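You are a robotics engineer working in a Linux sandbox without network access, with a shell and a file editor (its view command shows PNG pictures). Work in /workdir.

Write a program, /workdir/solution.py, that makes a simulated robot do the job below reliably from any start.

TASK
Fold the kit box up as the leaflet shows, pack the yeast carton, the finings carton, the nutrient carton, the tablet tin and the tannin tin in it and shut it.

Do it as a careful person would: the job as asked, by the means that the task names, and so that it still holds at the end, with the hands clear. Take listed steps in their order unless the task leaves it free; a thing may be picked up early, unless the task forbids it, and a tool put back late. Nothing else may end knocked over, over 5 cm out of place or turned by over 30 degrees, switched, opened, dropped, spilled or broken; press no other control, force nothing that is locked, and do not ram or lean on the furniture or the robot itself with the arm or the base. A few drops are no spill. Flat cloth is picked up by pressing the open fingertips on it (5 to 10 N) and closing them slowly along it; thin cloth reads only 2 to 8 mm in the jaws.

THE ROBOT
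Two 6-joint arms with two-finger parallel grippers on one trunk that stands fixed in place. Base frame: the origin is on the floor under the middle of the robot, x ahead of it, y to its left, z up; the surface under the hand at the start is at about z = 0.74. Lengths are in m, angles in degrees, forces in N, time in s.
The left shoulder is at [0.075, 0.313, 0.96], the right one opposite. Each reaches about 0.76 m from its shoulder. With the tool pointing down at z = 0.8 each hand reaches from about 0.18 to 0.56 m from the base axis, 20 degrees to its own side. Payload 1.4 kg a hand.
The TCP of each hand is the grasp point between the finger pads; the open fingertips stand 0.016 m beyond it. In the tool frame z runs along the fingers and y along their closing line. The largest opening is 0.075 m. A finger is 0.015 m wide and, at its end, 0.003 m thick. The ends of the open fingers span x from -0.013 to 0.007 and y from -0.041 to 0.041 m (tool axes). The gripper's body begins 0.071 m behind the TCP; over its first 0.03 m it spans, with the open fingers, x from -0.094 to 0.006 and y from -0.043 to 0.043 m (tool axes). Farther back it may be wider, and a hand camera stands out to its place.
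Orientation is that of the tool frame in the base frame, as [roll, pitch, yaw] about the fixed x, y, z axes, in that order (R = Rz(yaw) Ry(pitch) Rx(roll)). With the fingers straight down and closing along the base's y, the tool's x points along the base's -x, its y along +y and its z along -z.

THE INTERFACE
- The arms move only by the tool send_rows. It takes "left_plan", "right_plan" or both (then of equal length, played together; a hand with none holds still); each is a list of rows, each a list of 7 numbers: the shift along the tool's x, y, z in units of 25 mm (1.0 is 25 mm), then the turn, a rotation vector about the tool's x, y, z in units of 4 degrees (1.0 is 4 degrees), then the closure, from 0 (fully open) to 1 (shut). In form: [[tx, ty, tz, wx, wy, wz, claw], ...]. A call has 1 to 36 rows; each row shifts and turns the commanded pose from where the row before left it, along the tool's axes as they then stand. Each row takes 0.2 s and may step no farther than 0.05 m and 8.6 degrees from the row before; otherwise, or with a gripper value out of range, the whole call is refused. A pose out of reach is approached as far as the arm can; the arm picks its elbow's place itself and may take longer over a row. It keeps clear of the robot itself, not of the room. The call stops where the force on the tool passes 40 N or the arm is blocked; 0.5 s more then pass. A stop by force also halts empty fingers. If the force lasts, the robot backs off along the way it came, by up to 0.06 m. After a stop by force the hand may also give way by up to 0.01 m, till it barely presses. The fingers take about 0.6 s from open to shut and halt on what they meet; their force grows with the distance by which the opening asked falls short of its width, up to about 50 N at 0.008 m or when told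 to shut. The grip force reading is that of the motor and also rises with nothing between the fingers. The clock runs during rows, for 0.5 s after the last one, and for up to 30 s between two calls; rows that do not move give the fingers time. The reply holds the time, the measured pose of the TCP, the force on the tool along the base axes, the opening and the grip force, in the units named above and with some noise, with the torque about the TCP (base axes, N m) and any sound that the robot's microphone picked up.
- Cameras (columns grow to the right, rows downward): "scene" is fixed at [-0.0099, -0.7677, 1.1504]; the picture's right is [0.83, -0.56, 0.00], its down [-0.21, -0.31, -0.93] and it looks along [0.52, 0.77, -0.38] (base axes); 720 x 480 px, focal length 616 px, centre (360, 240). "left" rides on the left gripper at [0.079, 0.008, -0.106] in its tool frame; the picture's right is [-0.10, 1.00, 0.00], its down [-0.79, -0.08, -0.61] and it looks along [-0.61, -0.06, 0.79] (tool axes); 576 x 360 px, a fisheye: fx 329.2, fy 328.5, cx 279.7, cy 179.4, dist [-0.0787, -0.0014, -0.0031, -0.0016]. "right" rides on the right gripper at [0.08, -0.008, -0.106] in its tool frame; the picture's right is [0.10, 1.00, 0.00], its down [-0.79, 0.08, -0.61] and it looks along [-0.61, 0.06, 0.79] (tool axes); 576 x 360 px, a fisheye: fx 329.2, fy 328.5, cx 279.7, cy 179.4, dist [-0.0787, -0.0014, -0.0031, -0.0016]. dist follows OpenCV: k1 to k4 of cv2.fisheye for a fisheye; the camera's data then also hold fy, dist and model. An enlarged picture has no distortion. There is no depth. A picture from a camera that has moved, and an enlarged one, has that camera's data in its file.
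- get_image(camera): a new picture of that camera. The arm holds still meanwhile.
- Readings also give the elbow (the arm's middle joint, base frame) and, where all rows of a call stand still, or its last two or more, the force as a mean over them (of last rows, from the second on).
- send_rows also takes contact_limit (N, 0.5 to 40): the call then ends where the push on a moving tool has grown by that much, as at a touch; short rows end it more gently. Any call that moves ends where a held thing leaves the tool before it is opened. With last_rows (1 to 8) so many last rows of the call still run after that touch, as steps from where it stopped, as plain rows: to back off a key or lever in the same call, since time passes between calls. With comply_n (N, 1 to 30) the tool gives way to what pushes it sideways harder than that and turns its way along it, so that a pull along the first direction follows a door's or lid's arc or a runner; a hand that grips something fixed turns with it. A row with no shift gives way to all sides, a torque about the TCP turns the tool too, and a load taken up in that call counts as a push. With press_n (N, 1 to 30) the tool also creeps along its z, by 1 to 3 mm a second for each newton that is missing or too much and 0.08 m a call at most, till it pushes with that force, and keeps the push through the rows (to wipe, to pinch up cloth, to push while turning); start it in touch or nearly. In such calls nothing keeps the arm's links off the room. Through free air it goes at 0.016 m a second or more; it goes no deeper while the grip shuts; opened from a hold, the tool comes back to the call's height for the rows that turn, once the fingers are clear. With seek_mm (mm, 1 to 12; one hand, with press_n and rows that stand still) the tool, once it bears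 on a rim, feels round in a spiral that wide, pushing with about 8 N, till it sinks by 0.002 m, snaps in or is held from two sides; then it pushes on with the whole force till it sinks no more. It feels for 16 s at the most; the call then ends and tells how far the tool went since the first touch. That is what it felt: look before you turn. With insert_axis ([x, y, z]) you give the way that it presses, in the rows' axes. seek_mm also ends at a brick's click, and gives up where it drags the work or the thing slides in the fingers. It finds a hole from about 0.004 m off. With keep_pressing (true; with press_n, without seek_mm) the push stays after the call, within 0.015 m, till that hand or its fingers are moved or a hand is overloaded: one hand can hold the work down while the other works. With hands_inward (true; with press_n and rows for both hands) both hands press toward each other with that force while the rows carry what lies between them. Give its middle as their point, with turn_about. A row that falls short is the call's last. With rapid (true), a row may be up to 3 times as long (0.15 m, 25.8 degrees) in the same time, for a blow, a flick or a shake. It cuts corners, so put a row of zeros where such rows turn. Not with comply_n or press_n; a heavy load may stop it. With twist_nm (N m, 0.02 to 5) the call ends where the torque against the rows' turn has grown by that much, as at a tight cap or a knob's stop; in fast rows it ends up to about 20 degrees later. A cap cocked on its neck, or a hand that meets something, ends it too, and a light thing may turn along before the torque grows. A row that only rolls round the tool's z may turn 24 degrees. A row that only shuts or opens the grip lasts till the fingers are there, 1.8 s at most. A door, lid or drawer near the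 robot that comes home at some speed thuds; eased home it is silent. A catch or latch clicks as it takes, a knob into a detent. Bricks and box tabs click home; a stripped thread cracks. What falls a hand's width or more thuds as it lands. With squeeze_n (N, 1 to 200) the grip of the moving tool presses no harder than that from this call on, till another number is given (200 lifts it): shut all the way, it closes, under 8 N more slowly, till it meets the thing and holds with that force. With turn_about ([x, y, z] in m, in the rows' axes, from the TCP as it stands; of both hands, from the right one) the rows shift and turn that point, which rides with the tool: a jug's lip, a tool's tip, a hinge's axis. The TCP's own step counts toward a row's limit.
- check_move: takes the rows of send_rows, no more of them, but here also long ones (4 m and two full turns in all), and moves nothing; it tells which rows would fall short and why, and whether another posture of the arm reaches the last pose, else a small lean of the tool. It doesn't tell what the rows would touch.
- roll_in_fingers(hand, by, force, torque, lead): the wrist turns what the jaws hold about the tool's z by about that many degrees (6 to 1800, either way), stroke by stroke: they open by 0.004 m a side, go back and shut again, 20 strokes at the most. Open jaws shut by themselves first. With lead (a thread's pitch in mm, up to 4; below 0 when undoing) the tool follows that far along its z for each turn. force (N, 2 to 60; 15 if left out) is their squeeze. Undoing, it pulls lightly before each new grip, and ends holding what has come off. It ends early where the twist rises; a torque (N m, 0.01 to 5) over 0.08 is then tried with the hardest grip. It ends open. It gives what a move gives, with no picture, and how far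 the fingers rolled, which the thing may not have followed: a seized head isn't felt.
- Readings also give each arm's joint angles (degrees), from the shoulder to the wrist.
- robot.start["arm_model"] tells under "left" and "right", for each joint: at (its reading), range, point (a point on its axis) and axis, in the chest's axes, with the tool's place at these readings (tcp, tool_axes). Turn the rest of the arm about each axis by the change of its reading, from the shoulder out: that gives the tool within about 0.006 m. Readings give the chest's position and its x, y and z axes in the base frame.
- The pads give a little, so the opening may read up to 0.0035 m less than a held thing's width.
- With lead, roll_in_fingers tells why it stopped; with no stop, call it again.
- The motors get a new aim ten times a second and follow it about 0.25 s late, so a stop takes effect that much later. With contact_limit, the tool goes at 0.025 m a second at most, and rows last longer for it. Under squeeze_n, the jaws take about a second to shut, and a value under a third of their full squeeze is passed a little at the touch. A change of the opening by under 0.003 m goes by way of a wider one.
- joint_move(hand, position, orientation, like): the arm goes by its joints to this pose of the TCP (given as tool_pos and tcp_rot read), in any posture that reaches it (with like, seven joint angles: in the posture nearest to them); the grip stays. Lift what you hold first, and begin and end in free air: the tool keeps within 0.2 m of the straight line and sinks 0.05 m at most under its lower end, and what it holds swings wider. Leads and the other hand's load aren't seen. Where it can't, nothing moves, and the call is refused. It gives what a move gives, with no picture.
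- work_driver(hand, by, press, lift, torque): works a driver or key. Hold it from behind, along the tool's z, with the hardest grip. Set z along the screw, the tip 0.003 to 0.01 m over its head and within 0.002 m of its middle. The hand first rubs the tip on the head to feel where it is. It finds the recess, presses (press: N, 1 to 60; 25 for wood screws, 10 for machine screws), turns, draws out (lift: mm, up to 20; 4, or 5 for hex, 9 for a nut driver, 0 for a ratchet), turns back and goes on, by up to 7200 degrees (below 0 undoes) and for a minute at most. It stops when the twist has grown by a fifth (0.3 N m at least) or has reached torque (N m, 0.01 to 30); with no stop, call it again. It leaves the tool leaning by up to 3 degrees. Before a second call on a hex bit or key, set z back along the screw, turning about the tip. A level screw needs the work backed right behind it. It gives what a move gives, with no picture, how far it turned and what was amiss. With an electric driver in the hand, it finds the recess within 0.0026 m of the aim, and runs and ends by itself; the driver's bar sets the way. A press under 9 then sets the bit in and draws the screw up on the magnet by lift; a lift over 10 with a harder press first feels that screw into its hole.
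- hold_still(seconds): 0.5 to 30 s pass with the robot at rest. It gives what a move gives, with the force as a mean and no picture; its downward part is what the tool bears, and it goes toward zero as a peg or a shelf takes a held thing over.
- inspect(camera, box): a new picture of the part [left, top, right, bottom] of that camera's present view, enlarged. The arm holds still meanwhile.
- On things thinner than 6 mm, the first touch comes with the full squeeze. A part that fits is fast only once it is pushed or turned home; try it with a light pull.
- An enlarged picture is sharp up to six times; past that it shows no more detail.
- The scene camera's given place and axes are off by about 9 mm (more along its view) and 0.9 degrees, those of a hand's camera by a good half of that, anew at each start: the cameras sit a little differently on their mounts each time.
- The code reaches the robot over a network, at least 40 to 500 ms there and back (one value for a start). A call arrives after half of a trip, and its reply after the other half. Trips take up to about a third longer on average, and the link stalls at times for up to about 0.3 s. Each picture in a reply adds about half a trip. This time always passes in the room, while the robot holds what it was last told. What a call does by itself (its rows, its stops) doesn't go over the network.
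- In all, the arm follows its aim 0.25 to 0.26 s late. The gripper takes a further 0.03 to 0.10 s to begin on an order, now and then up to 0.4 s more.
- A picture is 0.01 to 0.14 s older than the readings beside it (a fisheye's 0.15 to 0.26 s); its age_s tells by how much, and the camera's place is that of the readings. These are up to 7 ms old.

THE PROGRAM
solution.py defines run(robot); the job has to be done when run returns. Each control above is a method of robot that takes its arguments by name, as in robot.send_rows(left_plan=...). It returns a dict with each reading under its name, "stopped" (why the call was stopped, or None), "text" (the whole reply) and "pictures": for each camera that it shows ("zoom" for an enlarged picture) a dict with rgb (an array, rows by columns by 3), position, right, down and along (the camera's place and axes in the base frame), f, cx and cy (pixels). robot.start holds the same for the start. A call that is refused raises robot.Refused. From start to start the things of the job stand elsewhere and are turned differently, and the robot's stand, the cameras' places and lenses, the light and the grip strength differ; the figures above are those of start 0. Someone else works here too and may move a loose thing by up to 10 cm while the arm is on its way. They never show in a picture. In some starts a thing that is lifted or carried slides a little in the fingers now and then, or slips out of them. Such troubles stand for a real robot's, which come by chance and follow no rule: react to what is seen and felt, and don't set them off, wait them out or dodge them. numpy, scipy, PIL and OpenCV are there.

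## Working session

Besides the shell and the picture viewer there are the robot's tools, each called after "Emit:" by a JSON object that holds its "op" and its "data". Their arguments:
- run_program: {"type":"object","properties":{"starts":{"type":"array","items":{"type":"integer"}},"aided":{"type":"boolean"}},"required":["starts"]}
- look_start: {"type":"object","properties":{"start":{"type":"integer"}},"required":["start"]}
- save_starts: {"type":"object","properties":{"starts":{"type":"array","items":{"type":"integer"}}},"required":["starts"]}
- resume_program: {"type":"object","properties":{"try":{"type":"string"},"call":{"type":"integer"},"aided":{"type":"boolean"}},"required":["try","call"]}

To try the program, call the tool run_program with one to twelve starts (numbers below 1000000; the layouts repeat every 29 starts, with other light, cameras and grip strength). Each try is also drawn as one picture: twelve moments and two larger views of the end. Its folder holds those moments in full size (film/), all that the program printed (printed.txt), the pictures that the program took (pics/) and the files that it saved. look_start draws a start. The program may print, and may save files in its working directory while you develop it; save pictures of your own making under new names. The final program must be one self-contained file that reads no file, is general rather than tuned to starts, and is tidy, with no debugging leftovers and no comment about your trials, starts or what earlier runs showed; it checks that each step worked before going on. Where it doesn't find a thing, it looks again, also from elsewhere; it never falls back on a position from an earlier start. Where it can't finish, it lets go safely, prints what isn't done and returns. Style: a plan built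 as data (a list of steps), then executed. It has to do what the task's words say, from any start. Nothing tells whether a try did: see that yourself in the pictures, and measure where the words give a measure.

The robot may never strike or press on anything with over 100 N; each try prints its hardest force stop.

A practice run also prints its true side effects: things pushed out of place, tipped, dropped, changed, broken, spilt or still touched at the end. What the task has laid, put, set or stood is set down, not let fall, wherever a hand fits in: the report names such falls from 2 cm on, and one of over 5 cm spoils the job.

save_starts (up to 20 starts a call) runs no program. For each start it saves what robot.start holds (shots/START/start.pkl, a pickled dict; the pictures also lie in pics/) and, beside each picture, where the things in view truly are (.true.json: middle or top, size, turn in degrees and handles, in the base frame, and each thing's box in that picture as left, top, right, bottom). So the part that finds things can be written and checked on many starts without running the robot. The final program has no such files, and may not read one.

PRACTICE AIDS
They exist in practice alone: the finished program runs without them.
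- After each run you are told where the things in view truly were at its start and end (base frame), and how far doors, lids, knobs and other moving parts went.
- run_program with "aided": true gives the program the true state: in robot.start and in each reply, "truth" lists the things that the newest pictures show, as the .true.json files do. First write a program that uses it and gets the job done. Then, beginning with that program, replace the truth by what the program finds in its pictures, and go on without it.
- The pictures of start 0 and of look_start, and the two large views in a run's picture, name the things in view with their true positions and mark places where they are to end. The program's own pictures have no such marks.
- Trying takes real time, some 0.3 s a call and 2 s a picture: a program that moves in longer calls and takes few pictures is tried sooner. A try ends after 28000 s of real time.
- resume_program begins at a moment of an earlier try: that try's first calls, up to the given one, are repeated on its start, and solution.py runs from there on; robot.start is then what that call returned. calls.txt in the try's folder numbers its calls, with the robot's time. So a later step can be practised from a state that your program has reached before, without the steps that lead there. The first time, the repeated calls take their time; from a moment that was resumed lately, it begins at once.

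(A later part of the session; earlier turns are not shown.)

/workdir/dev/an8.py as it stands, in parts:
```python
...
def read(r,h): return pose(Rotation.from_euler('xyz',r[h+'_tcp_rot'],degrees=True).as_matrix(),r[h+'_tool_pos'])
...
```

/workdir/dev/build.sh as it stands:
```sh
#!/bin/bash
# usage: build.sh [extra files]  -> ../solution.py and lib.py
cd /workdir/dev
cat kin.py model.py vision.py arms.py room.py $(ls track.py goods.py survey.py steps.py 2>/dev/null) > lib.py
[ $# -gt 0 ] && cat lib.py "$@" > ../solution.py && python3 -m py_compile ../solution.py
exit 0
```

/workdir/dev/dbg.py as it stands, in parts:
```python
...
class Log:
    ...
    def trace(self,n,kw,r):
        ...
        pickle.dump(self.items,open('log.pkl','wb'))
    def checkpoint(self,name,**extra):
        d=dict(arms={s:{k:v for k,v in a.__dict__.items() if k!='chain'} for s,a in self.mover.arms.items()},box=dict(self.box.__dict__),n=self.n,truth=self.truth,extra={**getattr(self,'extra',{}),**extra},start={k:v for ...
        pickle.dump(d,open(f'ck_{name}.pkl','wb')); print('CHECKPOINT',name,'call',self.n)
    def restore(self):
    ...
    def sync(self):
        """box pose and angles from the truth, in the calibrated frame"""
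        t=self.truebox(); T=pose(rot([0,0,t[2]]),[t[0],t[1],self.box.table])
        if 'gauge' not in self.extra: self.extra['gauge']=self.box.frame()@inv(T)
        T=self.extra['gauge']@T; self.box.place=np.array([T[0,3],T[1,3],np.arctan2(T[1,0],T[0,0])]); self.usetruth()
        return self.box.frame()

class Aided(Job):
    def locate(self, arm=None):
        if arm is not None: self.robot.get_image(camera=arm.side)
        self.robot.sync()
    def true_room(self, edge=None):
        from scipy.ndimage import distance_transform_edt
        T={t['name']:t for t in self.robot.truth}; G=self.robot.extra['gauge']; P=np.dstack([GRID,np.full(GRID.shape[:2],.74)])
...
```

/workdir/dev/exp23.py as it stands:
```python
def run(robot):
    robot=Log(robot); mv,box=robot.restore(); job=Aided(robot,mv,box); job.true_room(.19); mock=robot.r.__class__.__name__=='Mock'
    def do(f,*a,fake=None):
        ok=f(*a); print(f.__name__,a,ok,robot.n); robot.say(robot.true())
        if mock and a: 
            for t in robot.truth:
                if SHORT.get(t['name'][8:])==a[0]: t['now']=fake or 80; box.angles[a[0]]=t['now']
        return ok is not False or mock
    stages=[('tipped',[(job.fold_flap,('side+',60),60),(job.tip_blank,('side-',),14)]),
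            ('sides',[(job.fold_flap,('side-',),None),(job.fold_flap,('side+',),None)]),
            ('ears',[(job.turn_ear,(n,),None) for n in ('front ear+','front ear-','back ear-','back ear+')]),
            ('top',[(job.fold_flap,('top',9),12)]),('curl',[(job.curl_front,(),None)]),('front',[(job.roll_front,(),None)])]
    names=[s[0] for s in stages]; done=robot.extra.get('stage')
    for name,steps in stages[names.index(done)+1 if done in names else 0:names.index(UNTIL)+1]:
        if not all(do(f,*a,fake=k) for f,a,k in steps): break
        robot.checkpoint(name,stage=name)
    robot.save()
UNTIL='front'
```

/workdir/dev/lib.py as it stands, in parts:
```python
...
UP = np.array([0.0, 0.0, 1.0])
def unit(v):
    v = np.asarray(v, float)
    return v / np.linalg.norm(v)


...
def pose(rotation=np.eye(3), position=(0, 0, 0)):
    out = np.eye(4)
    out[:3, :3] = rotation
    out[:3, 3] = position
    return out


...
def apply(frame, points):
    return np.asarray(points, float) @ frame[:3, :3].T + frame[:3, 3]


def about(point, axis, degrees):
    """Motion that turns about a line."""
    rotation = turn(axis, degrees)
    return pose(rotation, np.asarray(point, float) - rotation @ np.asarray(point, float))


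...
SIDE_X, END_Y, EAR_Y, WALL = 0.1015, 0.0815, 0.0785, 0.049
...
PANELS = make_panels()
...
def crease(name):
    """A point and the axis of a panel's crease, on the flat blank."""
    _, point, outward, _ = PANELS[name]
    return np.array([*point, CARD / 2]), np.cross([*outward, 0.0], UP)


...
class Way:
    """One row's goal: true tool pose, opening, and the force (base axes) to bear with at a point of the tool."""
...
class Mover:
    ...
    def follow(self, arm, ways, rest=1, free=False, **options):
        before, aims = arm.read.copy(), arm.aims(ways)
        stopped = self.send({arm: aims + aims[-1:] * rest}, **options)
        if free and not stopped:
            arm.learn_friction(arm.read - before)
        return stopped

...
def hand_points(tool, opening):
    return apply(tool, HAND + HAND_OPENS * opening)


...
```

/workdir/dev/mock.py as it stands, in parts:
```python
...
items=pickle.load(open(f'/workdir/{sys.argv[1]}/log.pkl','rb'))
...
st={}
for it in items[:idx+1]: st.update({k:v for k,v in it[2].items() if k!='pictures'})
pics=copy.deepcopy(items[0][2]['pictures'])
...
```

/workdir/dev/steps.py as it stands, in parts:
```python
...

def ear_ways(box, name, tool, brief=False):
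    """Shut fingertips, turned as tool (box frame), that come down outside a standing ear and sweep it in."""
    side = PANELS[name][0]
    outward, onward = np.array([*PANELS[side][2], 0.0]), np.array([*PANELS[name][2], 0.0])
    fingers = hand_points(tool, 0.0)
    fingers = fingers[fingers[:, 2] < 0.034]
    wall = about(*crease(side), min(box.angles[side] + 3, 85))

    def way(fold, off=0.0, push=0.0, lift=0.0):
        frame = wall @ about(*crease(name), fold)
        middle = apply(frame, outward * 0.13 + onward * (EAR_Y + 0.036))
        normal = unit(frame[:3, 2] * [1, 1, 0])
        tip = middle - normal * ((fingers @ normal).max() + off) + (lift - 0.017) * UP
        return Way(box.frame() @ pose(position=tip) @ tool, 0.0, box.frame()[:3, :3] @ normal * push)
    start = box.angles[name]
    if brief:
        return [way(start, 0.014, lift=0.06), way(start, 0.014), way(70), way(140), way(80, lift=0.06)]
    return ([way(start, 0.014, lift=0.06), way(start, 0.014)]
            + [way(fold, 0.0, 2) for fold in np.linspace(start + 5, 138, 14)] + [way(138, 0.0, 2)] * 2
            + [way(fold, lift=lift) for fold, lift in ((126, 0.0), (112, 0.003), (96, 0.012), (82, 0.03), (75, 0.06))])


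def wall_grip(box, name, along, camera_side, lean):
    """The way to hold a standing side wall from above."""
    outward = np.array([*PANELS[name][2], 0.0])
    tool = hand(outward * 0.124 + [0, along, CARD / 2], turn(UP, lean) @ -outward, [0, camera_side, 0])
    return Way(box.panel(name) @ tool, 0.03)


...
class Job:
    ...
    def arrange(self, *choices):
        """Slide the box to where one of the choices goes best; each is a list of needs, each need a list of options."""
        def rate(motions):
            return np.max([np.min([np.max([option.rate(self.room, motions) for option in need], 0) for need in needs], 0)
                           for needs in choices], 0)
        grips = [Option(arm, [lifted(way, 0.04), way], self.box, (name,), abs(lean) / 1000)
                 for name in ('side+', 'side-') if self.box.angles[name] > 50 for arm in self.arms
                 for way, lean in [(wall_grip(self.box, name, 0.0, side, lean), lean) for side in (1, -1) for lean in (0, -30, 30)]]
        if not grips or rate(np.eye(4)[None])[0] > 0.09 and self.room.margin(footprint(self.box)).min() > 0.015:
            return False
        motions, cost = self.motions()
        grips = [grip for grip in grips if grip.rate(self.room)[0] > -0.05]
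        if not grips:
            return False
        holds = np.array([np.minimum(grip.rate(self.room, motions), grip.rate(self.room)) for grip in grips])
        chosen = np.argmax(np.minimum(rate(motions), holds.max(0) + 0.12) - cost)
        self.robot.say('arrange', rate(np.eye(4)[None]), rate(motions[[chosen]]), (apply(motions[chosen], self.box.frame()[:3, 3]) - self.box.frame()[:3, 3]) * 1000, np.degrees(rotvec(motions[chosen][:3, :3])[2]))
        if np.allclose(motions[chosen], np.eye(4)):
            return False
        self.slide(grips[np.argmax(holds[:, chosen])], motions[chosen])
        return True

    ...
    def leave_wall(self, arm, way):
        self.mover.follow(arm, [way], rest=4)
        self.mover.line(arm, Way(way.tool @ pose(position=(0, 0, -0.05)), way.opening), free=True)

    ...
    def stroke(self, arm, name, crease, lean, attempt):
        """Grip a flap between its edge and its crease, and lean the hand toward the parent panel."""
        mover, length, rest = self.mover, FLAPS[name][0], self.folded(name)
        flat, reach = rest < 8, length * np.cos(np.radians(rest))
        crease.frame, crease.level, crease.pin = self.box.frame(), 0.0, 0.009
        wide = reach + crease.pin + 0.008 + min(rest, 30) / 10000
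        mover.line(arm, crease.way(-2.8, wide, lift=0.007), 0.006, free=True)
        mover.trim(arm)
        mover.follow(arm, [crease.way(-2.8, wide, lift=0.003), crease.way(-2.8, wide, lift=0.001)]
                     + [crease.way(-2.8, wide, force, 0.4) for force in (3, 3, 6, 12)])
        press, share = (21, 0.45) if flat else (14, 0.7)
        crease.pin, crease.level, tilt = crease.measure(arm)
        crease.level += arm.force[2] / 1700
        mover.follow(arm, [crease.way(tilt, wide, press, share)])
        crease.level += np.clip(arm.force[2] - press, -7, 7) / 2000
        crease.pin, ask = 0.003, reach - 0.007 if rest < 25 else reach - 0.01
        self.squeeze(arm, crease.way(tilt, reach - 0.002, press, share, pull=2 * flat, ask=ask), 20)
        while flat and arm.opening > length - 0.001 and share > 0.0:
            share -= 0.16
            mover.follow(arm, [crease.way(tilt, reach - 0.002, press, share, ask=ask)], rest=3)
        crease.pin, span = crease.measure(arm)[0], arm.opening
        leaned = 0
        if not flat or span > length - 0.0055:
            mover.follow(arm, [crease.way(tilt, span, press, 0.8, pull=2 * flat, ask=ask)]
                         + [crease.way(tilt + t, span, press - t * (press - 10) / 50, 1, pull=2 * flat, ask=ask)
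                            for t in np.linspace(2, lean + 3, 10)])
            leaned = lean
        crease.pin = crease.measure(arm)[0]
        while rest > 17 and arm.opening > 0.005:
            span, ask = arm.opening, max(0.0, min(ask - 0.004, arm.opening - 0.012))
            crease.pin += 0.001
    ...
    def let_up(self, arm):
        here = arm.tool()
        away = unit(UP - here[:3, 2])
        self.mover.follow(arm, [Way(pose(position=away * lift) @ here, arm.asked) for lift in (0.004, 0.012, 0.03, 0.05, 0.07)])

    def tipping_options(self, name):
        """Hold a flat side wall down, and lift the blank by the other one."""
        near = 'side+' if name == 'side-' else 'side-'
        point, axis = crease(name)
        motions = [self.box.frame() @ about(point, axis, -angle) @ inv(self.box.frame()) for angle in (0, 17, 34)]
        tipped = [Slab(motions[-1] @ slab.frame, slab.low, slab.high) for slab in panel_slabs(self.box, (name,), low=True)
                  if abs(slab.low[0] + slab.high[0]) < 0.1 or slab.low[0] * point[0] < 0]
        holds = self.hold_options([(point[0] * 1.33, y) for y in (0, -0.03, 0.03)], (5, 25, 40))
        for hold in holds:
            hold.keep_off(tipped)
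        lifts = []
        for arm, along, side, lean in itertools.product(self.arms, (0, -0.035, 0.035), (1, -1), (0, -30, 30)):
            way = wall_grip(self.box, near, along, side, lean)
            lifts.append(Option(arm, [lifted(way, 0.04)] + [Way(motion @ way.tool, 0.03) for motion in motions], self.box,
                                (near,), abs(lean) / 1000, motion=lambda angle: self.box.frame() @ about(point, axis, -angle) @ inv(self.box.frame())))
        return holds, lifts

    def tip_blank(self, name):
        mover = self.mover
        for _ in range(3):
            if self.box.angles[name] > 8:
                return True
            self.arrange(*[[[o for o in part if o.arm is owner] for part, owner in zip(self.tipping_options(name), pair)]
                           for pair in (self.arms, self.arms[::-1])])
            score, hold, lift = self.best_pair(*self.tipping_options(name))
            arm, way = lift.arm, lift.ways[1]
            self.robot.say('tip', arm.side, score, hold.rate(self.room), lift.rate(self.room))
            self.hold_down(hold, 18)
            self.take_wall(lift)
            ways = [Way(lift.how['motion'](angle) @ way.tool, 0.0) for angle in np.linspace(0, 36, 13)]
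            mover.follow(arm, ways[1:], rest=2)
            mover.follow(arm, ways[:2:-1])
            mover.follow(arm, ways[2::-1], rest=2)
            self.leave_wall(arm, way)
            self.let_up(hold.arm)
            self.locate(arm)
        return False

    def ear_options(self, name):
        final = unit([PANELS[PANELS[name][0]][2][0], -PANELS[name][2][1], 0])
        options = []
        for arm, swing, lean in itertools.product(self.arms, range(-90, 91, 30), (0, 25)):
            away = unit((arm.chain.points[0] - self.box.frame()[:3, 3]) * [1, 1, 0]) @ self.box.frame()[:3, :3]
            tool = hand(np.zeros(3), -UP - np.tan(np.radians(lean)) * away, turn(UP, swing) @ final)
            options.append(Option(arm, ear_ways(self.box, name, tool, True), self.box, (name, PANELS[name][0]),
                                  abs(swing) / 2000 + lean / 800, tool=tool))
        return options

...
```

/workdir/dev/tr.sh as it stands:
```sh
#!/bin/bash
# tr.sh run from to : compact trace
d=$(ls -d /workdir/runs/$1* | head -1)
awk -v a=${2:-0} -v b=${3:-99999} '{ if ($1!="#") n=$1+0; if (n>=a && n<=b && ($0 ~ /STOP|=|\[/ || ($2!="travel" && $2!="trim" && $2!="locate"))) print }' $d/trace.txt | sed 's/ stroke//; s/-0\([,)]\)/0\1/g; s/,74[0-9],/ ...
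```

```bash
cd /workdir/dev; python3 - <<'E'
s=open('steps.py').read()
s=s.replace('''np.linspace(0, 36, 13)]
            mover.follow(arm, ways[1:], rest=2)
            mover.follow(arm, ways[:2:-1])
            mover.follow(arm, ways[2::-1], rest=2)
            self.leave_wall(arm, way)
            self.let_up(hold.arm)
''','''np.linspace(0, 45, 16)]
            mover.follow(arm, ways[1:], rest=2)
            mover.follow(arm, ways[:6:-1])
            self.let_up(hold.arm)
            mover.follow(arm, ways[6::-1], rest=2)
            self.leave_wall(arm, way)
''')
s=s.replace("for angle in (0, 17, 34)]","for angle in (0, 22, 43)]")
s=s.replace("flat, reach = rest < 8,","flat, reach = rest < 20,")
s=s.replace("while flat and arm.opening > length - 0.001 and share > 0.0:","while flat and arm.opening > reach + 0.001 and share > 0.2:")
s=s.replace("if not flat or span > length - 0.0055:","if not flat or span > reach - 0.0055:")
open('steps.py','w').write(s)
d=open('dbg.py').read()
d=d.replace('''        self.robot.sync()
    def true_room''','''        self.robot.sync()
        if arm is not None: self.robot.checkpoint(str(self.robot.n),quiet=True)
    def true_room''')
d=d.replace("def checkpoint(self,name,**extra):","def checkpoint(self,name,quiet=False,**extra):\n        self.extra.update(extra)")
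d=d.replace("; print('CHECKPOINT',name,'call',self.n)","\n        if not quiet: print('CHECKPOINT',name,'call',self.n)")
open('dbg.py','w').write(d)
E
./build.sh dbg.py state.py exp23.py
```

```text
(no output)
```

Emit:
{"op": "resume_program", "data": {"try": "027_start12", "call": 60, "aided": true}}

```text
start 12: the program ran to its end; ended at 475 s after 157 calls; force stops 0; side effects: none; picture: runs/037_start12/film.png
truly, at the start (base frame, m): kit box middle [0.392, -0.08, 0.741], turned 173.0 degrees; yeast carton middle [0.502, 0.306, 0.754], turned -12.0 degrees; kit box inside top [0.392, -0.082, 0.743], turned 173.0 degrees; finings carton middle [0.528, 0.227, 0.755], turned -12.0 degrees; nutrient carton middle [0.472, 0.165, 0.755], turned -12.0 degrees; tablet tin middle [0.594, 0.287, 0.755], turned -12.0 degrees; tannin tin middle [0.564, 0.146, 0.755], turned -12.0 degrees; kit box right side middle [0.267, -0.064, 0.741], turned to 0.0 degrees (shut 90.0, open 0.0); kit box right front ear middle [0.281, 0.042, 0.741], turned to -0.0 degrees (shut 90.0, open 0.0); kit box right back ear middle [0.254, -0.169, 0.741], turned to 0.0 degrees (shut 90.0, open 0.0); kit box front wall middle [0.406, 0.025, 0.741], turned to -0.0 degrees (shut 90.0, open 0.0); kit box wall top middle [0.409, 0.053, 0.741], turned to -0.0 degrees (shut 90.0, open 0.0); kit box inner wall middle [0.413, 0.08, 0.741], turned to -0.0 degrees (shut 90.0, open 0.0); kit box back wall middle [0.379, -0.186, 0.741], turned to -0.0 degrees (shut 90.0, open 0.0); kit box right lid wing middle [0.251, -0.274, 0.741], turned to 0.0 degrees (shut 90.0, open 0.0); kit box left side middle [0.518, -0.096, 0.741], turned to 0.0 degrees (shut 90.0, open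 0.0)
truly, at the end (base frame, m): kit box middle [0.403, -0.112, 0.742], turned -179.0 degrees; yeast carton middle [0.502, 0.306, 0.754], turned -12.0 degrees; kit box inside top [0.403, -0.114, 0.743], turned -179.0 degrees; finings carton middle [0.528, 0.227, 0.755], turned -12.0 degrees; nutrient carton middle [0.472, 0.165, 0.755], turned -12.0 degrees; tablet tin middle [0.594, 0.287, 0.755], turned -12.0 degrees; tannin tin middle [0.564, 0.146, 0.755], turned -12.0 degrees; kit box left front ear middle [0.506, -0.004, 0.766], turned to 2.1 degrees (shut 90.0, open 0.0); kit box lid middle [0.405, -0.319, 0.741], turned to 0.0 degrees (shut 90.0, open 0.0); kit box lid flap middle [0.405, -0.416, 0.742], turned to 0.1 degrees (shut 90.0, open 0.0); kit box front wall middle [0.402, -0.006, 0.742], turned to -0.0 degrees (shut 90.0, open 0.0); kit box wall top middle [0.402, 0.022, 0.742], turned to 0.9 degrees (shut 90.0, open 0.0); kit box left side middle [0.508, -0.111, 0.766], turned to 80.8 degrees (shut 90.0, open 0.0); kit box left lid wing middle [0.52, -0.321, 0.742], turned to 1.2 degrees (shut 90.0, open 0.0); kit box inner wall middle [0.401, 0.049, 0.742], turned to 1.3 degrees (shut 90.0, open 0.0); kit box back wall middle [0.404, -0.218, 0.742], turned to -0.0 degrees (shut 90.0, open 0.0)
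truly, parts that move: kit box right side turns from 90 (shut) to 0 (open) degrees: 0 at the start, 0 to 144 on the way, 77.6 at the end; kit box right front ear turns from 90 (shut) to 0 (open) degrees: -0 at the start, -16.2 to 147.1 on the way, 77.5 at the end; kit box right back ear turns from 90 (shut) to 0 (open) degrees: 0 at the start, -16.4 to 0.1 on the way, -2.6 at the end; kit box front wall turns from 90 (shut) to 0 (open) degrees: -0 at the start, -0.4 to 1.4 on the way, -0 at the end; kit box wall top turns from 90 (shut) to 0 (open) degrees: -0 at the start, -0.1 to 1.4 on the way, 0.9 at the end; kit box inner wall turns from 90 (shut) to 0 (open) degrees: -0 at the start, -0 to 1.4 on the way, 1.3 at the end; kit box back wall turns from 90 (shut) to 0 (open) degrees: -0 at the start, -0.7 to 2.8 on the way, -0 at the end; kit box right lid wing turns from 90 (shut) to 0 (open) degrees: 0 at the start, 0 to 0.1 on the way, 0.1 at the end
fold_flap ('side+', 60) True 96
tip_blank ('side-',) True 125
CHECKPOINT tipped call 125
fold_flap ('side-',) True 144
fold_flap ('side+',) True 156
CHECKPOINT sides call 156
turn_ear ('front ear+',) True 185
turn_ear ('front ear-',) False 217
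```

```bash
cd /workdir/dev; ./tr.sh 037 125 220 150 | grep -v "let_up\|hold_down"
```

```text
# {box: (371, -120, 742, -167.0, 0), side+: 70.8, front: 0.8, side-: 17.1, back ear-: 0.4, front ear-: 1.2}
# side- right 49 [0.15] [-101.5    0.     0. ] [0. 1. 0.]
131 R(-126,-3,10) m(2,-3,2) z(3,0) F(3,1,0) o64.6 g0
134 R(-125,2,-2) m(3,2,-4) z(4,0) F(3,3,15) o64.2 g0
135 R(-124,2,-4) m(1,2,-10) z(4,0) F(3,3,11) o64.4 g0
136 squeeze R(-122,3,-4) m(1,0,-7) z(4,-1) F(-5,1,15) o46.6 g7
137 R(-115,6,18) m(10,2,-7) z(-46,4) F(6,-1,17) o41.1 g12 box=362,-127,-163,0 side-=72
138 squeeze R(-110,3,24) m(-5,0,4) z(-52,3) F(1,0,14) o31.9 g15 box=366,-124,-164,0 side-=84
139 squeeze R(-102,2,27) m(-9,1,11) z(-54,2) F(4,0,16) o20.9 g11 box=374,-120,-166,0 side-=98
140 squeeze R(-83,4,10) m(-4,2,-2) z(-52,2) F(-1,0,10) o10.1 g3 box=383,-117,-166,0 side-=139 be-=-6 fe-=-6
141 squeeze R(-82,4,10) m(-8,2,1) z(-52,2) F(-3,0,9) o2.6 g30 side-=143 be-=-14 fe-=-13
142 R(-99,4,19) m(-27,0,14) z(0,1) F(1,0,10) o2.5 g29 box=393,-112,-166,0 side-=91 be-=-1 fe-=-1
143 R(-105,6,53) m(2,2,-1) z(0,0) F(-3,-1,0) o26.2 g0 box=389,-113,-166,0 side-=81
# {box: (389, -113, 741, -166.0, 0), side+: 70.6, side-: 80.8, wing-: 1.4, back ear-: -0.9, front ear-: -0.9}
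# side+ right 42 [0.1] [101.5   0.    0. ] [-0. -1. -0.]
149 overfold R(96,-1,64) m(-5,-1,1) z(0,0) F(2,0,0) o75.0 g0
150 overfold R(96,0,24) m(-3,0,1) z(21,0) F(2,0,0) o75.0 g0
151 overfold R(95,1,17) m(-3,1,-1) z(21,0) F(-1,0,15) o74.7 g0
152 overfold R(71,1,17) m(-3,1,-2) z(41,0) F(2,-1,13) o40.8 g0 side+=120
153 squeeze R(68,1,10) m(-1,1,-3) z(42,0) F(2,-2,19) o26.1 g2 side+=138 fe+=-8 be+=-8
154 squeeze R(73,1,9) m(10,2,0) z(43,0) F(3,-2,22) o14.0 g8 side+=144 fe+=-16 be+=-16
155 overfold R(99,2,63) m(-1,4,0) z(0,0) F(-2,1,-1) o74.6 g0 box=382,-115,-165,0 side+=82 fe+=-2 be+=-2
# {box: (382, -115, 741, -165.0, 0), side+: 82.0, front ear+: -2.4, back ear+: -2.5, side-: 80.6, wing-: 1.4, back ear-: -0.9, front ear-: -0.9}
# arrange [-0.08] [0.15] [40.  0.  0.] -20.00
160 take_wall R(104,0,24) m(-1,0,0) z(-8,0) F(0,0,0) o29.8 g0
161 squeeze R(103,0,23) m(-2,-1,-1) z(-8,0) F(0,0,1) o2.3 g25
162 slide R(105,-1,27) m(-2,-2,0) z(-8,0) F(1,1,0) o2.3 g16 box=424,-113,176,1 side+=80
163 leave_wal R(103,-1,23) m(-4,-1,0) z(-9,0) F(0,0,1) o29.6 g0 box=424,-113,176,0
164 leave_wal R(113,3,70) m(0,3,-3) z(-8,1) F(0,1,-1) o29.6 g0
# front ear+ left 0.16 0.00 [ -0. 200.   5.]
171 turn_ear L(156,-116,7) m(5,-3,-5) z(1,-1) F(0,0,1) o0.0 g0
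172 turn_ear L(97,-94,19) m(23,-37,3) z(5,-7) F(3,-10,5) o0.0 g0 side+=93 fe+=49
173 turn_ear L(70,-102,79) m(-5,1,2) z(-1,1) F(0,-1,-1) o0.0 g0 side+=82 fe+=22
# front ear+ left 0.16 0.00 [ -0. 200.   5.]
181 turn_ear L(125,-126,13) m(0,0,-1) z(0,0) F(0,0,1) o0.0 g0
182 turn_ear L(78,-54,18) m(5,4,3) z(0,1) F(2,-3,1) o0.0 g0 side+=78 fe+=147
183 turn_ear L(73,-103,79) m(-1,0,4) z(-1,1) F(0,0,0) o0.0 g0 fe+=78
# {box: (424, -114, 742, 176.0, 0), side+: 77.6, front ear+: 77.5, back ear+: -2.5, top: 1.0, inner: 1.1, side-: 80.6, wing-: 1.3, back ear-: -0.9, fr
# front ear- left 0.08 0.08 [ -0. 200.   5.]
193 turn_ear L(-159,-116,14) m(-1,-2,1) z(-17,18) F(0,0,1) o0.0 g0 side-=79
194 turn_ear L(-111,-76,38) m(-29,-22,24) z(-23,15) F(2,-8,5) o0.0 g0 box=420,-113,177,0 side-=95 fe-=1
195 turn_ear L(-83,-110,77) m(1,0,1) z(-17,18) F(0,1,-2) o0.0 g0 box=418,-113,177,0
# front ear- left 0.08 0.08 [ -0. 200.   5.]
203 turn_ear L(-160,-118,14) m(-4,-2,1) z(-17,19) F(0,-1,3) o0.0 g0 side-=72 fe-=-1
204 turn_ear L(-110,-79,36) m(-28,-25,21) z(-22,14) F(3,-9,7) o0.0 g0 box=413,-113,178,0 side-=101
205 turn_ear L(-85,-107,75) m(2,0,-1) z(-16,19) F(1,0,-1) o0.0 g0 box=411,-112,179,0 fe-=1
# front ear- left 0.08 0.08 [ -0. 200.   5.]
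213 turn_ear L(-158,-118,14) m(-3,-2,2) z(-16,19) F(-1,-1,2) o0.0 g0 side-=73 fe-=-2
214 turn_ear L(-94,-80,25) m(-11,-25,10) z(-18,15) F(6,-10,9) o0.0 g2 box=406,-113,180,0 side-=127 fe-=0
215 turn_ear L(-88,-101,78) m(-2,1,2) z(-15,19) F(1,-1,0) o0.0 g0 box=403,-112,-179,0 side-=81 fe-=2
# {box: (403, -112, 742, -179.0, 0), side+: 77.6, front ear+: 77.5, back ear+: -2.6, top: 0.9, inner: 1.3, side-: 80.8, wing-: 1.2, back ear-: -1.3, f
```

```bash
cd /workdir/dev; python3 - <<'E'
s=open('steps.py').read()
a=s.index("def ear_ways"); b=s.index("def wall_grip")
s=s[:a]+'''def ear_ways(box, name, tool, brief=False):
    """Shut fingertips, turned as tool (box frame), that come down outside a standing ear and sweep it in."""
    side = PANELS[name][0]
    outward, onward = np.array([*PANELS[side][2], 0.0]), np.array([*PANELS[name][2], 0.0])
    fingers = hand_points(tool, 0.0)
    fingers = fingers[fingers[:, 2] < 0.021]
    wall = about(*crease(side), min(box.angles[side] + 2, 86))

    def way(fold, off=0.0, push=0.0, lift=0.0):
        frame = wall @ about(*crease(name), fold)
        edge = apply(frame, outward * 0.148 + onward * (EAR_Y + 0.039))
        normal = unit(frame[:3, 2] * [1, 1, 0])
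        ahead = fingers @ normal
        weight = np.exp((ahead - ahead.max()) / 0.004)
        touch = weight @ fingers / weight.sum() * [1, 1, 0]
        tip = edge - touch - normal * (ahead.max() - touch @ normal + off) + (lift - 0.02) * UP
        return Way(box.frame() @ pose(position=tip) @ tool, 0.0, box.frame()[:3, :3] @ normal * push)
    start = box.angles[name]
    if brief:
        return [way(start, 0.014, lift=0.045), way(start, 0.014), way(45), way(90), way(140), way(80, lift=0.045)]
    return ([way(start, 0.014, lift=0.045), way(start, 0.014)]
            + [way(fold, 0.0, 2) for fold in np.linspace(start + 5, 138, 14)] + [way(138, 0.0, 2)] * 2
            + [way(fold, lift=lift) for fold, lift in ((126, 0.0), (112, 0.003), (96, 0.012), (82, 0.028), (75, 0.05))])


'''+s[b:]
s=s.replace("range(-90, 91, 30), (0, 25)):","range(-150, 181, 30), (0, 22)):")
s=s.replace("self.box, (name, PANELS[name][0]),\n                                  abs(swing) / 2000 + lean / 800, tool=tool)","self.box, (name,),\n                                  abs(swing) / 3000 + lean / 800, tool=tool)")
open('steps.py','w').write(s)
E
./ck.sh runs/037_start12 sides; ./build.sh dbg.py state.py exp23.py; time timeout 550 python3 mock.py runs/037_start12 96 | tail -2; grep '#' /tmp/mock/trace.txt | cut -c1-100 | grep -v box | awk '!s[$0]++'
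```

```text
resume at call 156
# arrange [-0.01] [0.15] [40.  0.  0.] 10.00Traceback (most recent call last):
  File "/workdir/dev/mock.py", line 29, in <module>
    m=Mock(); runpy.run_path('/workdir/solution.py')['run'](m); print('mock calls',m.n)
              ~~~~~~~~~~~~~~~~~~~~~~~~~~~~~~~~~~~~~~~~~~~~~^^^
  File "/workdir/solution.py", line 1559, in run
    if not all(do(f,*a,fake=k) for f,a,k in steps): break
           ~~~^^^^^^^^^^^^^^^^^^^^^^^^^^^^^^^^^^^^
  File "/workdir/solution.py", line 1559, in <genexpr>
    if not all(do(f,*a,fake=k) for f,a,k in steps): break
               ~~^^^^^^^^^^^^^
  File "/workdir/solution.py", line 1548, in do
    ok=f(*a); print(f.__name__,a,ok,robot.n); robot.say(robot.true())
  File "/workdir/solution.py", line 1227, in turn_ear
    self.arrange([self.ear_options(name)])
    ~~~~~~~~~~~~^^^^^^^^^^^^^^^^^^^^^^^^^^
  File "/workdir/solution.py", line 1021, in arrange
    self.slide(grips[np.argmax(holds[:, chosen])], motions[chosen])
    ~~~~~~~~~~^^^^^^^^^^^^^^^^^^^^^^^^^^^^^^^^^^^^^^^^^^^^^^^^^^^^^
  File "/workdir/solution.py", line 1038, in slide
    self.take_wall(grip)
    ~~~~~~~~~~~~~~^^^^^^
  File "/workdir/solution.py", line 1028, in take_wall
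    self.mover.trim(arm, 0.002)
    ~~~~~~~~~~~~~~~^^^^^^^^^^^^
  File "/workdir/solution.py", line 661, in trim
    self.send({arm: [(aim, arm.asked)] * 2})
    ~~~~~~~~~^^^^^^^^^^^^^^^^^^^^^^^^^^^^^^^
  File "/workdir/solution.py", line 607, in send
    reply = self.robot.send_rows(**plans, **options)
  File "/workdir/solution.py", line 1451, in g
    r=f(**kw); self.n+=1
  File "/workdir/dev/mock.py", line 19, in send_rows
    assert np.linalg.norm(row[:3])<=2 and np.linalg.norm(row[3:6])*4<=8.6,row
           ^^^^^^^^^^^^^^^^^^^^^^^^^^^^^^^^^^^^^^^^^^^^^^^^^^^^^^^^^^^^^^
AssertionError: [-2.3084069833446708, 0.6954183118547119, -0.2533858142104517, 0.1446154082832991, -0.543113715498221, -6.138831365865299, 0.6]

real	0m4.033s
user	0m3.632s
sys	0m0.476s
```

Emit:
{"op": "resume_program", "data": {"try": "037_start12", "call": 156, "aided": true}}

```text
start 12: the program ran to its end; ended at 470 s after 70 calls; force stops 0; side effects: none; picture: runs/038_start12/film.png
truly, at the start (base frame, m): kit box middle [0.392, -0.08, 0.741], turned 173.0 degrees; yeast carton middle [0.502, 0.306, 0.754], turned -12.0 degrees; kit box inside top [0.392, -0.082, 0.743], turned 173.0 degrees; finings carton middle [0.528, 0.227, 0.755], turned -12.0 degrees; nutrient carton middle [0.472, 0.165, 0.755], turned -12.0 degrees; tablet tin middle [0.594, 0.287, 0.755], turned -12.0 degrees; tannin tin middle [0.564, 0.146, 0.755], turned -12.0 degrees; kit box right side middle [0.267, -0.064, 0.741], turned to 0.0 degrees (shut 90.0, open 0.0); kit box right front ear middle [0.281, 0.042, 0.741], turned to -0.0 degrees (shut 90.0, open 0.0); kit box right back ear middle [0.254, -0.169, 0.741], turned to 0.0 degrees (shut 90.0, open 0.0); kit box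 front wall middle [0.406, 0.025, 0.741], turned to -0.0 degrees (shut 90.0, open 0.0); kit box wall top middle [0.409, 0.053, 0.741], turned to -0.0 degrees (shut 90.0, open 0.0); kit box inner wall middle [0.413, 0.08, 0.741], turned to -0.0 degrees (shut 90.0, open 0.0); kit box back wall middle [0.379, -0.186, 0.741], turned to -0.0 degrees (shut 90.0, open 0.0); kit box right lid wing middle [0.251, -0.274, 0.741], turned to 0.0 degrees (shut 90.0, open 0.0); kit box left side middle [0.518, -0.096, 0.741], turned to 0.0 degrees (shut 90.0, open 0.0)
truly, at the end (base frame, m): kit box middle [0.367, -0.117, 0.741], turned -165.0 degrees; yeast carton middle [0.502, 0.306, 0.754], turned -12.0 degrees; kit box inside top [0.368, -0.118, 0.743], turned -165.0 degrees; finings carton middle [0.528, 0.227, 0.755], turned -12.0 degrees; nutrient carton middle [0.472, 0.165, 0.755], turned -12.0 degrees; tablet tin middle [0.594, 0.287, 0.755], turned -12.0 degrees; tannin tin middle [0.564, 0.146, 0.755], turned -12.0 degrees; kit box right front ear middle [0.229, -0.042, 0.762], turned to -0.2 degrees (shut 90.0, open 0.0); kit box front wall middle [0.34, -0.014, 0.742], turned to 0.2 degrees (shut 90.0, open 0.0); kit box wall top middle [0.333, 0.013, 0.742], turned to -0.0 degrees (shut 90.0, open 0.0); kit box inner wall middle [0.326, 0.039, 0.742], turned to -0.0 degrees (shut 90.0, open 0.0); kit box right side middle [0.256, -0.146, 0.762], turned to 57.2 degrees (shut 90.0, open 0.0); kit box left front ear middle [0.452, 0.017, 0.761], turned to 0.7 degrees (shut 90.0, open 0.0); kit box left side middle [0.48, -0.087, 0.761], turned to 53.6 degrees (shut 90.0, open 0.0); kit box back wall middle [0.395, -0.219, 0.741], turned to -0.0 degrees (shut 90.0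, open 0.0); kit box right back ear middle [0.283, -0.248, 0.762], turned to -0.4 degrees (shut 90.0, open 0.0)
truly, parts that move: kit box right side turns from 90 (shut) to 0 (open) degrees: 0 at the start, 0 to 129.3 on the way, 57.2 at the end; kit box right front ear turns from 90 (shut) to 0 (open) degrees: -0 at the start, -0.2 to -0 on the way, -0.2 at the end; kit box right back ear turns from 90 (shut) to 0 (open) degrees: 0 at the start, -0.5 to 0.1 on the way, -0.4 at the end; kit box front wall turns from 90 (shut) to 0 (open) degrees: -0 at the start, -0 to 2.1 on the way, 0.2 at the end; kit box wall top turns from 90 (shut) to 0 (open) degrees: -0 at the start, -0 to -0 on the way, -0 at the end; kit box inner wall turns from 90 (shut) to 0 (open) degrees: -0 at the start, -0 to -0 on the way, -0 at the end; kit box back wall turns from 90 (shut) to 0 (open) degrees: -0 at the start, -0.7 to 2.6 on the way, -0 at the end; kit box right lid wing turns from 90 (shut) to 0 (open) degrees: 0 at the start, 0 to 0.1 on the way, 0.1 at the end
turn_ear ('front ear+',) False 226
```

```bash
cd /workdir/dev; ./tr.sh 038 156 230 150 | head -50; sed -n '125,130p;154,160p' ../runs/037_start12/calls.txt | tr '\n' ';'; echo; sed -n '125,130p;154,160p' ../runs/038_start12/calls.txt | tr '\n' ';'
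```

```text
157 travel R(88,2,84) m(3,1,-1) z(0,0) F(0,0,-2) o75.1 g0 box=367,-116,-165,0 side+=57 side-=54
160 take_wall R(89,3,23) m(-1,0,0) z(-8,0) F(0,0,1) o30.0 g0
161 squeeze R(89,3,22) m(-1,0,-1) z(-8,0) F(0,0,1) o0.0 g0
162 slide R(43,29,27) m(-7,-3,1) z(-9,-2) F(2,0,0) o0.0 g0
164 leave_wal R(49,32,21) m(-1,0,-2) z(-8,-2) F(1,0,1) o30.1 g0
165 leave_wal R(59,33,73) m(2,0,0) z(-8,-2) F(0,1,-1) o30.1 g0
# front ear+ right -0.29 0.01 [ -0. -60.   5.]
170 hold_down L(8,-69,2) m(8,-9,-3) z(11,27) F(-1,-4,20) o0.1 g0
171 hold_down L(8,-68,3) m(8,-8,-2) z(11,27) F(-1,-5,15) o0.1 g0
173 reseat joint_move
175 reseat joint_move
177 turn_ear R(157,-114,78) m(-4,1,57) z(0,0) F(1,1,1) o0.0 g0
178 reseat joint_move
179 turn_ear R(146,-107,40) m(52,-50,4) z(2,3) F(8,3,5) o0.0 g0
180 reseat joint_move
181 turn_ear R(144,-102,41) m(46,-4,-50) z(3,2) F(5,-2,5) o0.0 g0
182 reseat joint_move
183 let_up L(3,-79,42) m(2,5,-28) z(13,28) F(0,1,-1) o0.1 g0
184 reseat joint_move
# front ear+ right -0.29 0.01 [ -0. -60.   5.]
191 hold_down L(-1,-63,2) m(-1,-3,-2) z(9,27) F(-1,-1,15) o0.1 g0
193 reseat joint_move
195 reseat joint_move
197 turn_ear R(157,-112,73) m(-3,3,52) z(1,0) F(0,1,0) o0.0 g0
198 reseat joint_move
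199 turn_ear R(148,-104,36) m(54,-48,1) z(3,2) F(9,3,7) o0.0 g0
200 reseat joint_move
201 turn_ear R(147,-99,38) m(49,-1,-53) z(4,1) F(6,0,5) o0.0 g0
202 reseat joint_move
203 let_up L(-10,-70,37) m(-3,10,-32) z(9,28) F(-1,3,-2) o0.1 g0
204 reseat joint_move
# front ear+ right -0.29 0.01 [ -0. -60.   5.]
211 hold_down L(1,-64,2) m(1,-4,-3) z(9,27) F(-2,-2,18) o0.1 g0
212 hold_down L(1,-63,3) m(1,-3,-2) z(10,27) F(-1,-3,16) o0.1 g0
214 reseat joint_move
216 reseat joint_move
218 turn_ear R(157,-115,80) m(-3,0,59) z(1,0) F(0,0,1) o0.0 g0
219 reseat joint_move
220 turn_ear R(141,-106,35) m(47,-49,0) z(2,2) F(9,4,6) o0.0 g0
221 reseat joint_move
222 turn_ear R(140,-102,36) m(43,-4,-54) z(3,1) F(5,1,7) o0.0 g0
223 reseat joint_move
224 let_up L(-6,-71,43) m(-1,10,-27) z(10,30) F(-1,1,-1) o0.1 g0
225 reseat joint_move
# {box: (367, -117, 741, -165.0, 0), side+: 57.2, back ear+: -0.4, side-: 53.6, wing-: 1.3, back ear-: 0.4, front ear-: 0.7}
125 265.6 s get_image;126 271.4 s send_rows;127 272.9 s send_rows;128 279.4 s send_rows;129 281.3 s send_rows;130 281.6 s get_image;154 335.0 s send_rows;155 338.9 s send_rows;156 339.2 s get_image;157 342.7 s send_rows;158 349.6 s send_rows;159 351.2 s send_rows;160 353.0 s send_rows;
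125 266.3 s get_image;126 272.1 s send_rows;127 273.6 s send_rows;128 280.1 s send_rows;129 282.0 s send_rows;130 282.3 s get_image;154 335.7 s send_rows;155 339.7 s send_rows;156 340.0 s get_image;157 344.6 s send_rows;158 351.5 s send_rows;159 353.0 s send_rows;160 354.8 s send_rows;
```

```bash
cd /workdir/dev; python3 - <<'E'
s=open('exp23.py').read()
s=s.replace("job.true_room(.19);","job.true_room(.19); robot.sync();")
s=s.replace("for name,steps in stages[names.index(done)+1 if done in names else 0:names.index(UNTIL)+1]:","for name,steps in stages[names.index(FROM):names.index(UNTIL)+1]:")
s=s.replace("UNTIL='front'","FROM,UNTIL='sides','front'")
open('exp23.py','w').write(s)
m=open('mock.py').read()
m=m.replace("for it in items[:idx+1]: st.update","first=int(open(f'/workdir/{sys.argv[1]}/trace.txt').read().replace('#','\\n#').split('\\n')[0].split()[0] if 0 else [l for l in open(f'/workdir/{sys.argv[1]}/trace.txt') if l[0]!='#'][0].split()[0]) if os.path.exists(f'/workdir/{sys.argv[1]}/trace.txt') else 1\nidx-=first-1\nfor it in items[:idx+1]: st.update")
open('mock.py','w').write(m)
E
./build.sh dbg.py state.py exp23.py
```

```text
(no output)
```

Emit:
{"op": "resume_program", "data": {"try": "037_start12", "call": 156, "aided": true}}

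```text
start 12: the program ran to its end; ended at 873 s after 226 calls; force stops 2, the hardest at 40 N; side effects: none; picture: runs/039_start12/film.png
truly, at the start (base frame, m): kit box middle [0.392, -0.08, 0.741], turned 173.0 degrees; yeast carton middle [0.502, 0.306, 0.754], turned -12.0 degrees; kit box inside top [0.392, -0.082, 0.743], turned 173.0 degrees; finings carton middle [0.528, 0.227, 0.755], turned -12.0 degrees; nutrient carton middle [0.472, 0.165, 0.755], turned -12.0 degrees; tablet tin middle [0.594, 0.287, 0.755], turned -12.0 degrees; tannin tin middle [0.564, 0.146, 0.755], turned -12.0 degrees; kit box right side middle [0.267, -0.064, 0.741], turned to 0.0 degrees (shut 90.0, open 0.0); kit box right front ear middle [0.281, 0.042, 0.741], turned to -0.0 degrees (shut 90.0, open 0.0); kit box right back ear middle [0.254, -0.169, 0.741], turned to 0.0 degrees (shut 90.0, open 0.0); kit box front wall middle [0.406, 0.025, 0.741], turned to -0.0 degrees (shut 90.0, open 0.0); kit box wall top middle [0.409, 0.053, 0.741], turned to -0.0 degrees (shut 90.0, open 0.0); kit box inner wall middle [0.413, 0.08, 0.741], turned to -0.0 degrees (shut 90.0, open 0.0); kit box back wall middle [0.379, -0.186, 0.741], turned to -0.0 degrees (shut 90.0, open 0.0); kit box right lid wing middle [0.251, -0.274, 0.741], turned to 0.0 degrees (shut 90.0, open 0.0); kit box left side middle [0.518, -0.096, 0.741], turned to 0.0 degrees (shut 90.0, open 0.0)
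truly, at the end (base frame, m): kit box middle [0.375, -0.206, 0.741], turned -171.0 degrees; yeast carton middle [0.502, 0.306, 0.754], turned -12.0 degrees; kit box inside top [0.375, -0.207, 0.743], turned -171.0 degrees; finings carton middle [0.528, 0.227, 0.755], turned -12.0 degrees; nutrient carton middle [0.472, 0.165, 0.755], turned -12.0 degrees; tablet tin middle [0.594, 0.287, 0.755], turned -12.0 degrees; tannin tin middle [0.564, 0.146, 0.755], turned -12.0 degrees; kit box right front ear middle [0.28, -0.124, 0.77], turned to 54.9 degrees (shut 90.0, open 0.0); kit box front wall middle [0.359, -0.101, 0.744], turned to 5.7 degrees (shut 90.0, open 0.0); kit box left back ear middle [0.473, -0.278, 0.774], turned to 73.2 degrees (shut 90.0, open 0.0); kit box left side middle [0.484, -0.189, 0.765], turned to 68.9 degrees (shut 90.0, open 0.0); kit box wall top middle [0.355, -0.073, 0.747], turned to -1.0 degrees (shut 90.0, open 0.0); kit box inner wall middle [0.351, -0.047, 0.754], turned to 12.6 degrees (shut 90.0, open 0.0); kit box right side middle [0.271, -0.222, 0.766], turned to 80.8 degrees (shut 90.0, open 0.0); kit box left front ear middle [0.445, -0.108, 0.775], turned to 74.7 degrees (shut 90.0, open 0.0); kit box back wall middle [0.391, -0.311, 0.742], turned to 0.0 degrees (shut 90.0, open 0.0)
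truly, parts that move: kit box right side turns from 90 (shut) to 0 (open) degrees: 0 at the start, 0 to 142 on the way, 80.8 at the end; kit box right front ear turns from 90 (shut) to 0 (open) degrees: -0 at the start, -15.8 to 138.5 on the way, 54.9 at the end; kit box right back ear turns from 90 (shut) to 0 (open) degrees: 0 at the start, -15.7 to 140.6 on the way, 73.8 at the end; kit box front wall turns from 90 (shut) to 0 (open) degrees: -0 at the start, -4.5 to 13.3 on the way, 5.7 at the end; kit box wall top turns from 90 (shut) to 0 (open) degrees: -0 at the start, -1 to 7.6 on the way, -1 at the end; kit box inner wall turns from 90 (shut) to 0 (open) degrees: -0 at the start, -0 to 23.6 on the way, 12.6 at the end; kit box back wall turns from 90 (shut) to 0 (open) degrees: -0 at the start, -0.3 to 1.1 on the way, 0 at the end; kit box right lid wing turns from 90 (shut) to 0 (open) degrees: 0 at the start, 0 to 0.2 on the way, 0.2 at the end
  STOP 165 row 8 (right hand): the arm was blocked (hand on something outside)
  STOP 166 row 10 (right hand): the arm was blocked (hand on something outside)
  STOP 167 row 10 (right hand): the arm was blocked (hand on something outside)
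  STOP 168 row 11 (right hand): the arm was blocked (hand on something outside)
  STOP 169 row 11 (right hand): the arm was blocked (hand on something outside)
  STOP 170 row 11 (right hand): the arm was blocked (hand on something outside)
fold_flap ('side-',) True 185
  STOP 204 row 4 (right hand): the force on the tool passed its limit at 40 N 
fold_flap ('side+',) True 209
CHECKPOINT sides call 209
turn_ear ('front ear+',) True 229
turn_ear ('front ear-',) True 273
turn_ear ('back ear-',) True 285
turn_ear ('back ear+',) True 295
CHECKPOINT ears call 295
fold_flap ('top', 9) True 309
CHECKPOINT top call 309
  STOP 329 row 4 (left hand): the force on the tool passed its limit at 40 N 
curl_front () None 348
CHECKPOINT curl call 348
roll_front () None 382
CHECKPOINT front call 382
```

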